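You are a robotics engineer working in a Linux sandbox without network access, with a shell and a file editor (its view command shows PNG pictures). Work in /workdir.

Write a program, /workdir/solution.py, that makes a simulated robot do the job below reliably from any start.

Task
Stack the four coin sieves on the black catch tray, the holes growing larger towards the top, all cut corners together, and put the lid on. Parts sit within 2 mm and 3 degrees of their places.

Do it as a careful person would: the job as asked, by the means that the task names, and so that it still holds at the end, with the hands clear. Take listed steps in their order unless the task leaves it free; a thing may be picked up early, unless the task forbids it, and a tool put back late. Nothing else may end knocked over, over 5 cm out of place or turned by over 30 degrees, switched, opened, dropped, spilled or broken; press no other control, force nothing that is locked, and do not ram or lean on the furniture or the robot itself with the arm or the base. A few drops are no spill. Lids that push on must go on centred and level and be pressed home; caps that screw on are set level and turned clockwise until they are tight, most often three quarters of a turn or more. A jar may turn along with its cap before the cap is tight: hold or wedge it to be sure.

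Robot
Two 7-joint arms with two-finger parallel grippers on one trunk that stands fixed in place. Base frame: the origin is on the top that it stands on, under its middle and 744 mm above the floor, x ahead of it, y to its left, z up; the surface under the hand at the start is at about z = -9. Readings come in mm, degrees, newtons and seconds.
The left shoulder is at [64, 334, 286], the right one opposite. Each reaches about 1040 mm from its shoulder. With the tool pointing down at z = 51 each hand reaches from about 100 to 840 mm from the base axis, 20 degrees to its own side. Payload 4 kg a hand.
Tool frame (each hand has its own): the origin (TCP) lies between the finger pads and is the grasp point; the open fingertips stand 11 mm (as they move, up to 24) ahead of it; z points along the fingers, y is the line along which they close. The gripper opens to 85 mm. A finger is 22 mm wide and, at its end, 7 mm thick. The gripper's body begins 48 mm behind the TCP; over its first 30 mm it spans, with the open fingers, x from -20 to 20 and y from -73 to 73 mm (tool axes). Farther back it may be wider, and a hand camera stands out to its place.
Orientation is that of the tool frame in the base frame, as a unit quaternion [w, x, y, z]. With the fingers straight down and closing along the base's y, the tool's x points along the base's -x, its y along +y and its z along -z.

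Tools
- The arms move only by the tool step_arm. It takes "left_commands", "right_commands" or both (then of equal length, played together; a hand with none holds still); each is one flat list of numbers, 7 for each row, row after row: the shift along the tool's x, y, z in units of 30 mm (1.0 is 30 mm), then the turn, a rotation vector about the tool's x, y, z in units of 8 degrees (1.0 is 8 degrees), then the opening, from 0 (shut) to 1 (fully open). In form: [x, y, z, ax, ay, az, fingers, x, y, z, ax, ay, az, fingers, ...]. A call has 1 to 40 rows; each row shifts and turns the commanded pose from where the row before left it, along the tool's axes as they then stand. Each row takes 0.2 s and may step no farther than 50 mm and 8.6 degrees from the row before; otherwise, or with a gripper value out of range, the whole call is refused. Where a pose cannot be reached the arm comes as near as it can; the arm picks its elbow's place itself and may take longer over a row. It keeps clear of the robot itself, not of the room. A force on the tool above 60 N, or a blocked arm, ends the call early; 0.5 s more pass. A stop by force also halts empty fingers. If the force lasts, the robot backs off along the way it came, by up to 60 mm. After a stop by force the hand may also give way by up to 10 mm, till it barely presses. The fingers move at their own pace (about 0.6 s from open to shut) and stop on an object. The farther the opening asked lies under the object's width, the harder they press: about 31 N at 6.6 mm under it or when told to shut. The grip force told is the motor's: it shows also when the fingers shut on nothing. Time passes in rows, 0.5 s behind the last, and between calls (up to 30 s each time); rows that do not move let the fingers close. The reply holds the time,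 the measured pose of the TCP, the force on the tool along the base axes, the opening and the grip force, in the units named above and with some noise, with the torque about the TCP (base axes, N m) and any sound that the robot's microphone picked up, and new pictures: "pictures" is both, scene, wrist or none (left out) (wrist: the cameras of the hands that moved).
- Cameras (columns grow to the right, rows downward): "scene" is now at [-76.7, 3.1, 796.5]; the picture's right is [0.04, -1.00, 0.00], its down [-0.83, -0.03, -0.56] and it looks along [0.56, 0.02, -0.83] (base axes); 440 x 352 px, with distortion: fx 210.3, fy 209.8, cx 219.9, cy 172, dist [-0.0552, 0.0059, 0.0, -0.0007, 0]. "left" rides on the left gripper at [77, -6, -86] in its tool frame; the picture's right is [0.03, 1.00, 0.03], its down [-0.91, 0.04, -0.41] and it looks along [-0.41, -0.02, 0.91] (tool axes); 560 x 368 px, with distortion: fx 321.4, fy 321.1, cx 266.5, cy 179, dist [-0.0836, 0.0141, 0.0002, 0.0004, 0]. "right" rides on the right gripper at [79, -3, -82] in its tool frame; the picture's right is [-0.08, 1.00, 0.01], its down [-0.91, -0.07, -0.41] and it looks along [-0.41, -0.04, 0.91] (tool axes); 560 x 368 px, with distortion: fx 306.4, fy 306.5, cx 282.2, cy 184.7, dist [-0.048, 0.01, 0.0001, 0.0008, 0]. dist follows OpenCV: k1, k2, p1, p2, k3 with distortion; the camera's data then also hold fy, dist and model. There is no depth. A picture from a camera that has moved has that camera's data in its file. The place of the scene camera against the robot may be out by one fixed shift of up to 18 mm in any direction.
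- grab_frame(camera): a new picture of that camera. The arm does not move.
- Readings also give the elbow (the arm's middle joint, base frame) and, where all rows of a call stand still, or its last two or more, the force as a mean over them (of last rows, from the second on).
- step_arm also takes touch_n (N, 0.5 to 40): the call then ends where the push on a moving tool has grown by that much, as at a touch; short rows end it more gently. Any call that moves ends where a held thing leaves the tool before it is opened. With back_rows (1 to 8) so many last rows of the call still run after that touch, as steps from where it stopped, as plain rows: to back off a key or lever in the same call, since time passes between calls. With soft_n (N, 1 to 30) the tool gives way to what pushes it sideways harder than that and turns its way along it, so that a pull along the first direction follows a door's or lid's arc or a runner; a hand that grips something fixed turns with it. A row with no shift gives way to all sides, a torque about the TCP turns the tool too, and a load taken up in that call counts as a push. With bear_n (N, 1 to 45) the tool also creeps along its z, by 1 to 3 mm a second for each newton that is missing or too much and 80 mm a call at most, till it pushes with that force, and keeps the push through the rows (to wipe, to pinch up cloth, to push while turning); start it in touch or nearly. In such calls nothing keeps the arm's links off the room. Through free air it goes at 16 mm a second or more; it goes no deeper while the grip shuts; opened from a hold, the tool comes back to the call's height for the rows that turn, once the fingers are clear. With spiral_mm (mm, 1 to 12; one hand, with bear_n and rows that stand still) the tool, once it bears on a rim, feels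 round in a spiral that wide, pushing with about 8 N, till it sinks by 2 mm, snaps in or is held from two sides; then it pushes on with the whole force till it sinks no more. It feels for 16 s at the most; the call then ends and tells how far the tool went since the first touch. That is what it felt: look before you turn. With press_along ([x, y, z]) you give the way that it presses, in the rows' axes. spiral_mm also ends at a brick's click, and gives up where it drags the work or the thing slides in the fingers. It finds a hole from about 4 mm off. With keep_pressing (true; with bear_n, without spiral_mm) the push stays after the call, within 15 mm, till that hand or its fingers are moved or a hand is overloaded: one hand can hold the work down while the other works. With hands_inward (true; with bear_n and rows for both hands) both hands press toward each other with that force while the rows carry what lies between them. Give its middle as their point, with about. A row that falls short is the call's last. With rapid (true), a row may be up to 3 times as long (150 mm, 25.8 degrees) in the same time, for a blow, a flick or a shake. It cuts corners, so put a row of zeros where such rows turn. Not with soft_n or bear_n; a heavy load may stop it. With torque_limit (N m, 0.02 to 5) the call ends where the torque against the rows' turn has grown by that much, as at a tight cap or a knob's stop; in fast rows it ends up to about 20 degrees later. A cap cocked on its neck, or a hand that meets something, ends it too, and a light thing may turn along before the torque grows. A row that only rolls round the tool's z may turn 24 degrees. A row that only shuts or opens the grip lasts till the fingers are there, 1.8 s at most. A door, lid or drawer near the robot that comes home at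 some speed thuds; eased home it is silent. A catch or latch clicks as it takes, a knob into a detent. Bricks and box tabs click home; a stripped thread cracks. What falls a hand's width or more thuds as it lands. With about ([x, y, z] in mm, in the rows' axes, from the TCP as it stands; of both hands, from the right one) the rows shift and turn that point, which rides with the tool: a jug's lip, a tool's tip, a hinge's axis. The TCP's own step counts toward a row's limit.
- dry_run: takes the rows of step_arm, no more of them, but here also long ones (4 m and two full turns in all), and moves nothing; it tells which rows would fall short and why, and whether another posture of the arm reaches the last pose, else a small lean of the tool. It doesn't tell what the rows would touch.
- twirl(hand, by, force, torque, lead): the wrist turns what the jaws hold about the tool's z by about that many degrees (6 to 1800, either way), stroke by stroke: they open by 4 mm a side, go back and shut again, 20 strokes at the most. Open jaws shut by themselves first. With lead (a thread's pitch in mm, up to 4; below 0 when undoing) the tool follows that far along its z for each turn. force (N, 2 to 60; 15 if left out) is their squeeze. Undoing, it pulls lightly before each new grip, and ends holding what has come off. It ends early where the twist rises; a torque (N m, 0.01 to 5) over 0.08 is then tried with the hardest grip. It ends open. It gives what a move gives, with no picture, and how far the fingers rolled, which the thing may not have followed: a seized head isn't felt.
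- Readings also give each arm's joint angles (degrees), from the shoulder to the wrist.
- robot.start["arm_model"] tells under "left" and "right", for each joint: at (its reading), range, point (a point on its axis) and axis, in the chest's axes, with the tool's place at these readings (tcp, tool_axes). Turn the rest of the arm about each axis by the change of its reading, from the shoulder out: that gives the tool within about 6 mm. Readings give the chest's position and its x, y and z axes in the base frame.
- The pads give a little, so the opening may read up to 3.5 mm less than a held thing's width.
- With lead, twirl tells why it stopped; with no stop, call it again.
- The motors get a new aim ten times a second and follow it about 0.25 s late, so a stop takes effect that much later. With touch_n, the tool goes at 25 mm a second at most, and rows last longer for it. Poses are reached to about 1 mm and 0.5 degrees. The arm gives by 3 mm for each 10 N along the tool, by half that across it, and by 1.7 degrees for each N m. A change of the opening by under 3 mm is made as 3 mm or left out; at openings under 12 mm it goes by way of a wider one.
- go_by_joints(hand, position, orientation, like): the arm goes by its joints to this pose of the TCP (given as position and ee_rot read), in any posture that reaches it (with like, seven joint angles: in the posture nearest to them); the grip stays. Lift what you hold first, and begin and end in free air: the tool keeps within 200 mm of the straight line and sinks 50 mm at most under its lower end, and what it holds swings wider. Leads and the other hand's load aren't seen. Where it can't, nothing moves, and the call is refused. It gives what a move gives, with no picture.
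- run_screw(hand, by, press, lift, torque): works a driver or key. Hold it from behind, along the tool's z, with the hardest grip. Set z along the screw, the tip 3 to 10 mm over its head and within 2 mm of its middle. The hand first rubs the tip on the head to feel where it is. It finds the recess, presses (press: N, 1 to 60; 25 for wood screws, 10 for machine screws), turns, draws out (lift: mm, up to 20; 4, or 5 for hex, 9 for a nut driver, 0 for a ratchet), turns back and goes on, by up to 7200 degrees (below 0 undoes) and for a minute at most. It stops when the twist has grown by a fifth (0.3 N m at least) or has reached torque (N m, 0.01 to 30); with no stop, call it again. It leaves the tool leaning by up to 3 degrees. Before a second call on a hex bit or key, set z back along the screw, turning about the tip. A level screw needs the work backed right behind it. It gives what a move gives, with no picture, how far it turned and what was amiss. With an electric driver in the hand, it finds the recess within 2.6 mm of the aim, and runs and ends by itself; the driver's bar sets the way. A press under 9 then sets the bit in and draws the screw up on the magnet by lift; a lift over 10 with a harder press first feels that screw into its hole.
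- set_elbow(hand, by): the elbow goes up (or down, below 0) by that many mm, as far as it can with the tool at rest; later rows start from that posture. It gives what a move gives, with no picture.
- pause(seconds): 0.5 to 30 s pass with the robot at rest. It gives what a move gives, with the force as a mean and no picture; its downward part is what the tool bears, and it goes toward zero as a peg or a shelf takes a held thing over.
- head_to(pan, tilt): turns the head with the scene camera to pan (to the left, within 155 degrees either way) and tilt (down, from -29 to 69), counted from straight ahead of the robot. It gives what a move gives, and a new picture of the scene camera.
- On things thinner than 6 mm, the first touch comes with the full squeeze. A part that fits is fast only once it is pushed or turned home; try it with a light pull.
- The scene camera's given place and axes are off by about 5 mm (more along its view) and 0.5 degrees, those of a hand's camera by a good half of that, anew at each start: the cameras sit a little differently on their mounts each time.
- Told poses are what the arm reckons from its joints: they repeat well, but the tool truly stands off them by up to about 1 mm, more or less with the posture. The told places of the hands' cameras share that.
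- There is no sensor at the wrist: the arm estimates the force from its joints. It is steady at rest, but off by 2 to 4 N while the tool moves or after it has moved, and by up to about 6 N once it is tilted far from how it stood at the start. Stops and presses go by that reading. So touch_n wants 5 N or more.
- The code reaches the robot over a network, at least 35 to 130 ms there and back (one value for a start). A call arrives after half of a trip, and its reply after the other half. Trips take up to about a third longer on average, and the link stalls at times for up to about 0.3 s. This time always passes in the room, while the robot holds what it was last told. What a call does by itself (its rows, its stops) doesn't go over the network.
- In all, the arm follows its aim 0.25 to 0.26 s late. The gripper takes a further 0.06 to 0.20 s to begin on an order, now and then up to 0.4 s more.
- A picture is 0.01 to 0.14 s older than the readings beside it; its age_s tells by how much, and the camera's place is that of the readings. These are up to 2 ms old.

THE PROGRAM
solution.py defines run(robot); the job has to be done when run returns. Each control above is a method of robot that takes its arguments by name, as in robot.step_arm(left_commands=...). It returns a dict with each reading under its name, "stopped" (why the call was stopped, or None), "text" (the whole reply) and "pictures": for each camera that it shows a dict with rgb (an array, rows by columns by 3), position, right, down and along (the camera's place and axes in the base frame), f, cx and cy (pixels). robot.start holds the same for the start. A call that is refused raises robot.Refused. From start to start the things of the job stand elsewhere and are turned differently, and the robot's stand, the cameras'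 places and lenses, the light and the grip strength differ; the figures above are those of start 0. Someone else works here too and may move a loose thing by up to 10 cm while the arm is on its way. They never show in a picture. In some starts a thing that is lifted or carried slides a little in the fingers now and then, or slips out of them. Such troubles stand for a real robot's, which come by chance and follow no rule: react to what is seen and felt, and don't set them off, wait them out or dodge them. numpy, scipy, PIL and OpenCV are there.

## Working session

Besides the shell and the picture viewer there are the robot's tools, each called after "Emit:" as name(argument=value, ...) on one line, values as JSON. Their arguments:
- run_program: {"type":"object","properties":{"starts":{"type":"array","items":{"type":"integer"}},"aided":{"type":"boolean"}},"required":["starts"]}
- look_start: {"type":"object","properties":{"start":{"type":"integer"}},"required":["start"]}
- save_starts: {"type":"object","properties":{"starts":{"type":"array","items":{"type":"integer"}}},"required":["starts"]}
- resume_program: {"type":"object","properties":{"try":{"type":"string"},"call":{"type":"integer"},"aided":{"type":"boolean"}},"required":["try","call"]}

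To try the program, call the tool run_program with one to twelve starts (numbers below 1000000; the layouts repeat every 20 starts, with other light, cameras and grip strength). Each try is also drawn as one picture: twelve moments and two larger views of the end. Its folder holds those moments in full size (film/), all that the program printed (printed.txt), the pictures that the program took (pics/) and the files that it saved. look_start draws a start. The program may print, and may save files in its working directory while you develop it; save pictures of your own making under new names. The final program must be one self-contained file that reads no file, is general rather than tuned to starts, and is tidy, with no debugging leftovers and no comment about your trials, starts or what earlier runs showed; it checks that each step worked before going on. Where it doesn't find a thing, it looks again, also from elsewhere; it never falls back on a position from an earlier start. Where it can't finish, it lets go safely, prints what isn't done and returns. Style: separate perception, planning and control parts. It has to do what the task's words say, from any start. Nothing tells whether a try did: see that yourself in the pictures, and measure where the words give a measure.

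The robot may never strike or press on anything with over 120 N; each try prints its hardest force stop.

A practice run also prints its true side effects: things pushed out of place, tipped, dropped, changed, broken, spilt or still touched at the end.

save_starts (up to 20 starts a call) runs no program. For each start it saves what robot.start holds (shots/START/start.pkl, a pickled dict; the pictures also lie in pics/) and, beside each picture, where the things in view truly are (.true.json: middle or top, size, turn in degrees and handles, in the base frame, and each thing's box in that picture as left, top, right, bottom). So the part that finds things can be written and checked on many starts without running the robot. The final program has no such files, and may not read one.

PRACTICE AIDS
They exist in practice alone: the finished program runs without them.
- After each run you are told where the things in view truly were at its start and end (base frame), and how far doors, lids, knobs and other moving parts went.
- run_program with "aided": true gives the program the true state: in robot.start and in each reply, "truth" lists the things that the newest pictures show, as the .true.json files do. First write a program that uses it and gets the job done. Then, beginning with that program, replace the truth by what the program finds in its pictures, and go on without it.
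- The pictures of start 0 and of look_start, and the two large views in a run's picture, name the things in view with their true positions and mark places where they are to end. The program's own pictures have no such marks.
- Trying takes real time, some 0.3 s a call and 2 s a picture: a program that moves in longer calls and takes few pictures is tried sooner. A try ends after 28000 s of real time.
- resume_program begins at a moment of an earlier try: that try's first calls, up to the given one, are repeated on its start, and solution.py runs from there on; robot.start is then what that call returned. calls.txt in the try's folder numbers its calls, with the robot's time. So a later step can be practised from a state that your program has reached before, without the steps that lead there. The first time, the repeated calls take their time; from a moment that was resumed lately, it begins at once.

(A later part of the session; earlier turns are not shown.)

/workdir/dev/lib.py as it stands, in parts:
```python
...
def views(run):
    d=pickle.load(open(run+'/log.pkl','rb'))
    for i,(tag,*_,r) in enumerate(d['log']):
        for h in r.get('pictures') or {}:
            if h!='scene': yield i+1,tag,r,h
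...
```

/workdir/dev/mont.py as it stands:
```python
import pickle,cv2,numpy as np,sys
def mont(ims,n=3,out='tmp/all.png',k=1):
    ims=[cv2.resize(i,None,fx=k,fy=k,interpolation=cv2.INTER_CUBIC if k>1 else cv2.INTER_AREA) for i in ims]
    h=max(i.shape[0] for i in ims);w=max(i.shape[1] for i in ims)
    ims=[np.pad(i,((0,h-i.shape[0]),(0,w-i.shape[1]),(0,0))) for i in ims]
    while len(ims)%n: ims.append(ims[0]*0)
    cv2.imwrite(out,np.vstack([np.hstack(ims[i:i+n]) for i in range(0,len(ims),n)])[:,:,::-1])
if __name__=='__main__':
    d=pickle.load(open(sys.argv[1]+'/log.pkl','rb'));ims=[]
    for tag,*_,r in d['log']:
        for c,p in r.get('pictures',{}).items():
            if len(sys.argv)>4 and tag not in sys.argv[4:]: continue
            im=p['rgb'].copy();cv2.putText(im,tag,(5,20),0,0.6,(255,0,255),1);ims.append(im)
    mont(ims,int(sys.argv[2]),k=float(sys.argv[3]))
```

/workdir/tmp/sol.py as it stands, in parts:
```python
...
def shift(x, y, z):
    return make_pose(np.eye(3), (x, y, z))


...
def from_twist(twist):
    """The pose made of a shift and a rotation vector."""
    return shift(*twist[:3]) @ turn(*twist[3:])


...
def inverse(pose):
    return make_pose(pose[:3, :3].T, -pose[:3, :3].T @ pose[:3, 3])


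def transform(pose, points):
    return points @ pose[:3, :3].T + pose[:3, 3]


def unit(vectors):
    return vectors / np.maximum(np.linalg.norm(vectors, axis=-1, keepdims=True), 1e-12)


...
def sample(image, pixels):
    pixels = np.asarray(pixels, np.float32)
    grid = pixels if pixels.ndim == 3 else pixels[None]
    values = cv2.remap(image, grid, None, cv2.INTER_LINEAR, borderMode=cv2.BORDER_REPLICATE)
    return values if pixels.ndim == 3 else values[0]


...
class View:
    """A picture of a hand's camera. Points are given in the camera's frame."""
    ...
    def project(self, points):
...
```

View /workdir/tmp/all.png

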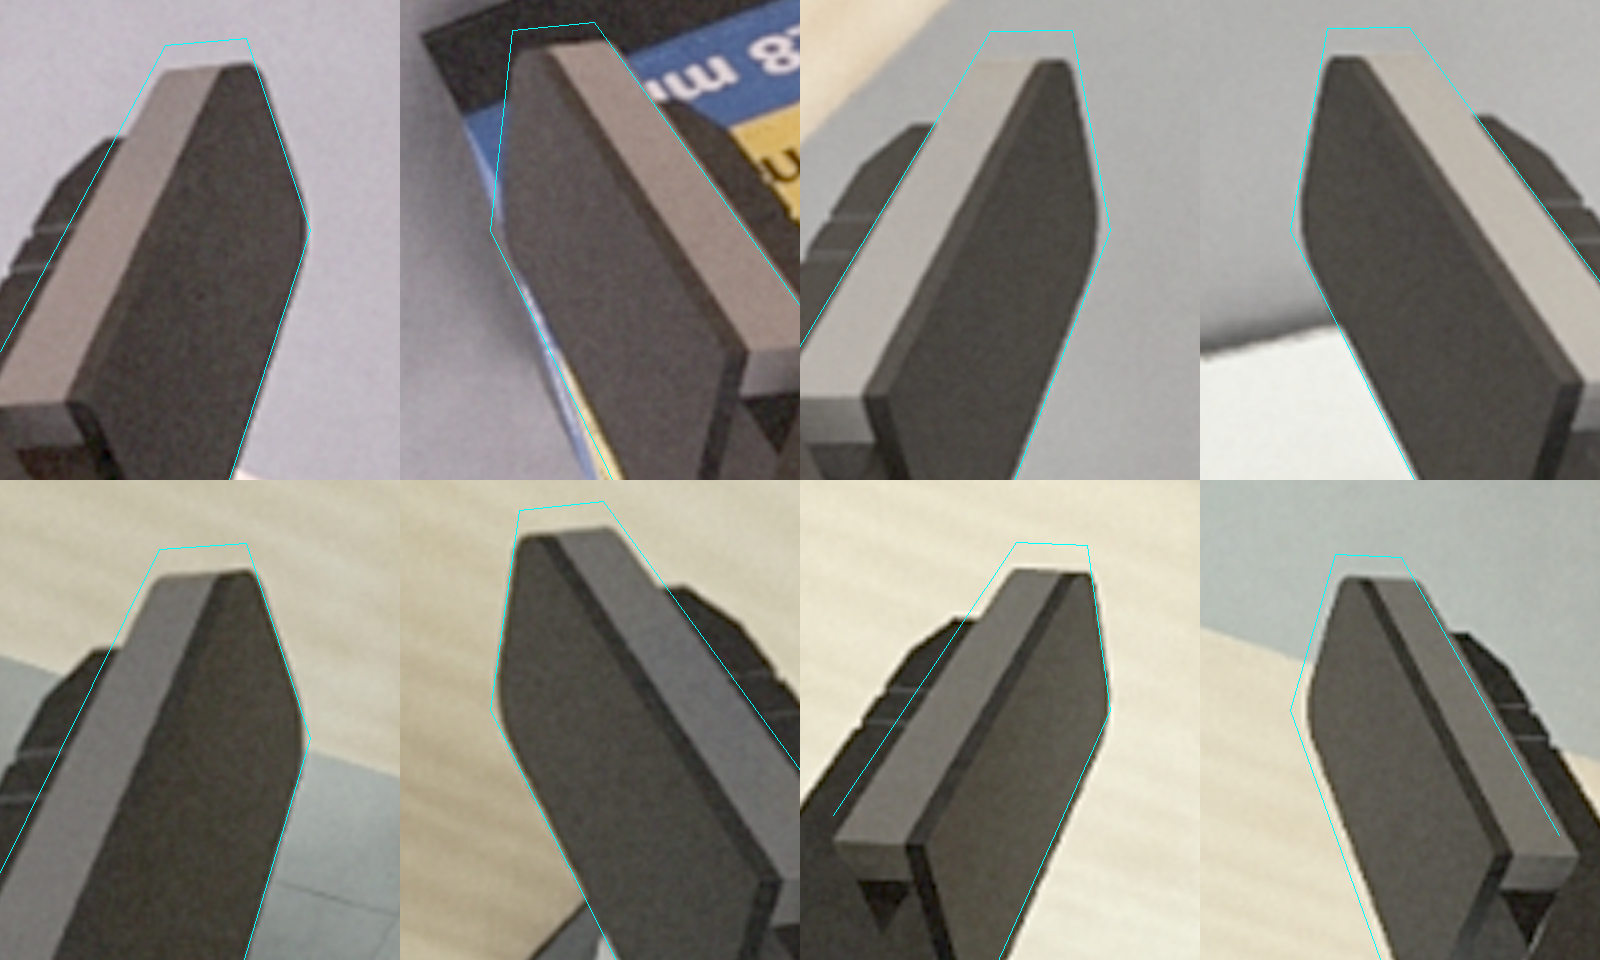

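```bash
cd /workdir && cat > tmp/t4.py <<'EOF'
import sys;sys.path.insert(0,'dev')
from lib import *
from scipy.optimize import minimize
res=pickle.load(open('tmp/mounts.pkl','rb'))
data=[]
for (run,hand),x in res.items():
    vs=[View(r,h) for i,tag,r,h in views(run) if h==hand and r[h+'_gripper_width']>84]
    v=vs[0];luma=np.mean([np.log(u.colours[...,0]+20) for u in vs],0).astype(np.float32)
    data.append((run,hand,vs,luma,inverse(v.told@from_twist(x[:6]))@v.tool))
def model(p):
    E=[((-11+p[0],42.5,-14),(-11+p[1],42.5,7)),((-7,42.5,11+p[2]),(8,42.5,11+p[3])),((10+p[4],44,8),(10+p[5],44,-22))]
    P=[];D=[]
    for sd in(1,-1):
        for a,b in E:
            a=np.multiply(a,(1,sd,1));b=np.multiply(b,(1,sd,1));P+=list(np.linspace(a,b,10));D+=[unit(b-a)*sd]*10
    return np.array(P),np.array(D)
def score(v,luma,C,P,D,shifts,w):
    q=transform(C,P);n=unit((v.project(transform(C,P+D))-v.project(q))[:,::-1]*(1,-1))
    px=v.project(q+shifts[:,None])
    return np.tanh((sample(luma,px+w*n)-sample(luma,px-w*n))*2).mean(1)
G=np.array(list(product(range(-7,8),repeat=3)))*(1,1,2.)
def cal(v,luma,C,P,D):
    best=np.zeros(3)
    for step in(1.5,.5,.15):
        s=best+step*G;sc=score(v,luma,C,P,D,s,1+2.5*step);best=s[sc.argmax()]
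    return best,sc.max()
p=np.zeros(6)
f=lambda p,Cs,w:-np.mean([score(d[2][0],d[3],C,*model(p),np.zeros((1,3)),w)[0] for d,C in zip(data,Cs)])
Cs=[d[4] for d in data]
p=minimize(f,p,args=(Cs,2.5),method='Powell').x;print(p)
for it in range(3):
    S=np.array([cal(d[2][0],d[3],d[4],*model(p))[0] for d in data]);print(np.median(S,0),S.std(0))
    Cs=[shift(*(s-np.median(S,0)))@d[4] for s,d in zip(S,data)]
    p=minimize(f,p,args=(Cs,1.2),method='Powell').x;print(p)
for run,hand,vs,luma,C in data:
    C0=inverse(vs[0].told)@vs[0].tool
    st=pickle.load(open(run+'/log.pkl','rb'))['start']
    o=[cal(v,np.log(v.colours[...,0]+20),C0,*model(p)) for v in [View(st,hand)]+vs];S=np.array([a for a,b in o])-(C-C0)[:3,3]
    print(run[5:],hand,'start',S[0],'%.2f'%o[0][1],'med',np.median(S,0),'maxdev',abs(S-np.median(S,0)).max(0),'score %.2f'%min(b for a,b in o))
EOF
time python3 tmp/t4.py
```

```text
[ 0.12  0.33 -0.25 -0.71  0.38  0.9 ]
[0.15 0.   0.  ] [1.05 0.68 0.57]
[ 0.22  0.4  -0.37 -0.67  0.44  0.86]
[0.15 0.   0.  ] [1.05 0.68 0.56]
[ 0.22  0.43 -0.38 -0.66  0.46  0.85]
[0.15 0.   0.  ] [1.05 0.68 0.57]
[ 0.22  0.43 -0.38 -0.66  0.46  0.85]
005_start1 right start [ 0.02 -0.28 -0.15] 0.95 med [ 0.02 -0.2  -0.45] maxdev [0.15 0.28 0.4 ] score 0.77
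005_start1 left start [-0.27  0.34 -0.86] 0.96 med [-0.27  0.19 -0.56] maxdev [0.15 0.15 0.3 ] score 0.93
005_start14 right start [ 0.24 -0.09  0.41] 0.93 med [ 0.24 -0.09  0.41] maxdev [0.05 0.   0.6 ] score 0.81
006_start10 right start [ 0.11  0.37 -0.78] 0.95 med [ 0.01  0.42 -0.78] maxdev [0.15 0.1  0.2 ] score 0.68
006_start10 left start [ 0.59  0.19 -0.35] 0.94 med [ 0.59  0.04 -0.05] maxdev [0.15 0.15 0.3 ] score 0.84
006_start11 right start [-1.21  0.48  0.98] 0.58 med [-1.21  0.48  0.98] maxdev [0.05 0.15 0.3 ] score 0.58
006_start11 left start [ 0.2  -0.58 -0.43] 0.54 med [ 0.2  -0.58 -0.43] maxdev [0.1 0.  0.3] score 0.54
006_start12 right start [-1.01  0.09 -0.14] 0.91 med [-1.01  0.02 -0.14] maxdev [0.05 0.08 0.3 ] score 0.80
006_start12 left start [ 0.51 -0.27  0.18] 0.95 med [ 0.51 -0.27  0.18] maxdev [0.15 0.15 0.6 ] score 0.80
006_start2 right start [-0.14 -0.21 -0.8 ] 0.93 med [-0.14 -0.31 -0.5 ] maxdev [0.15 0.15 0.3 ] score 0.81
006_start2 left start [-0.44 -0.66  0.47] 0.92 med [-0.29 -0.66  0.47] maxdev [0.15 0.15 0.3 ] score 0.87
006_start3 right start [-0.72  0.77  0.14] 0.81 med [-0.65  0.7   0.14] maxdev [0.12 0.12 0.6 ] score 0.68
006_start3 left start [ 0.23  0.11 -0.71] 0.81 med [ 0.38  0.11 -0.41] maxdev [0.15 0.15 0.3 ] score 0.77
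006_start4 right start [ 1.34 -1.95 -0.54] 0.89 med [ 1.34 -1.95 -0.54] maxdev [0.15 0.7  1.4 ] score 0.76
006_start4 left start [-0.76  0.19 -0.85] 0.96 med [-0.76  0.06 -0.45] maxdev [0.   0.12 0.6 ] score 0.77
006_start5 right start [ 4.36 -1.95  0.71] 0.94 med [ 4.36 -1.95  0.71] maxdev [0. 0. 0.] score 0.93
006_start6 right start [-0.13  0.3  -0.11] 0.77 med [-0.28  0.45 -0.11] maxdev [0.15 0.15 0.3 ] score 0.77
006_start7 right start [-1.1  -0.23  0.6 ] 0.84 med [-1.1  -0.08  0.4 ] maxdev [0.15 0.2  0.5 ] score 0.72
006_start7 left start [ 0.33 -0.33  0.06] 0.86 med [ 0.33 -0.33  0.06] maxdev [0.   0.15 0.7 ] score 0.81
006_start8 right start [ 0.76  0.76 -1.24] 0.95 med [ 0.76  0.76 -1.24] maxdev [0.15 0.2  0.3 ] score 0.78
006_start8 left start [-0.17  0.03 -0.65] 0.93 med [-0.17 -0.02 -0.95] maxdev [0.15 0.05 0.3 ] score 0.90
006_start9 right start [0.35 0.12 0.34] 0.94 med [0.35 0.12 0.34] maxdev [0.05 0.05 0.4 ] score 0.90
006_start9 left start [ 0.84  0.67 -0.23] 0.94 med [ 0.84  0.67 -0.23] maxdev [0.   0.15 0.7 ] score 0.87
real	0m15.281s
user	0m14.443s
sys	0m1.534s
```

```bash
cd /workdir && cat > tmp/t5.py <<'EOF'
import sys;sys.path.insert(0,'dev')
from lib import *
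res=pickle.load(open('tmp/mounts.pkl','rb'));ims=[]
def bodies(width):
    tip=np.sqrt(57.0**2-(width/2-5.0)**2)-33.0
    B=[list(product((-11,11),(0,7),(0,-38))),
       [(x,y,z) for x in(-8,8) for y,z in((7,-7),(12,-9),(16,-38),(7,-38))],
       [(x,y,z) for x in(-14,14) for y,z in((2,-38),(29,-41),(33,-48),(25,-70),(2,-70))]]
    return [(np.array(b)+(0,width/2,tip))*(1,s,1) for b in B for s in(1,-1)]
for run,tags in(('runs/006_start9',['pre yellow','pre green','pre sorter','look green','hover green red']),('runs/005_start14',['pre red','hover red yellow','look red']),('runs/006_start10',['pre sorter'])):
    for i,tag,r,h in views(run):
        if tag in tags:
            v=View(r,h);C=inverse(v.told@from_twist(res[run,h][:6]))@v.tool;im=(255*(r['pictures'][h]['rgb']/255.)**.6).astype(np.uint8)
            for b in bodies(r[h+'_gripper_width']): cv2.polylines(im,[cv2.convexHull(np.int32(v.project(transform(C,b))))],True,(0,255,255),1)
            ims.append(im)
mont(ims,3)
EOF
python3 tmp/t5.py
```

```text
(no output)
```

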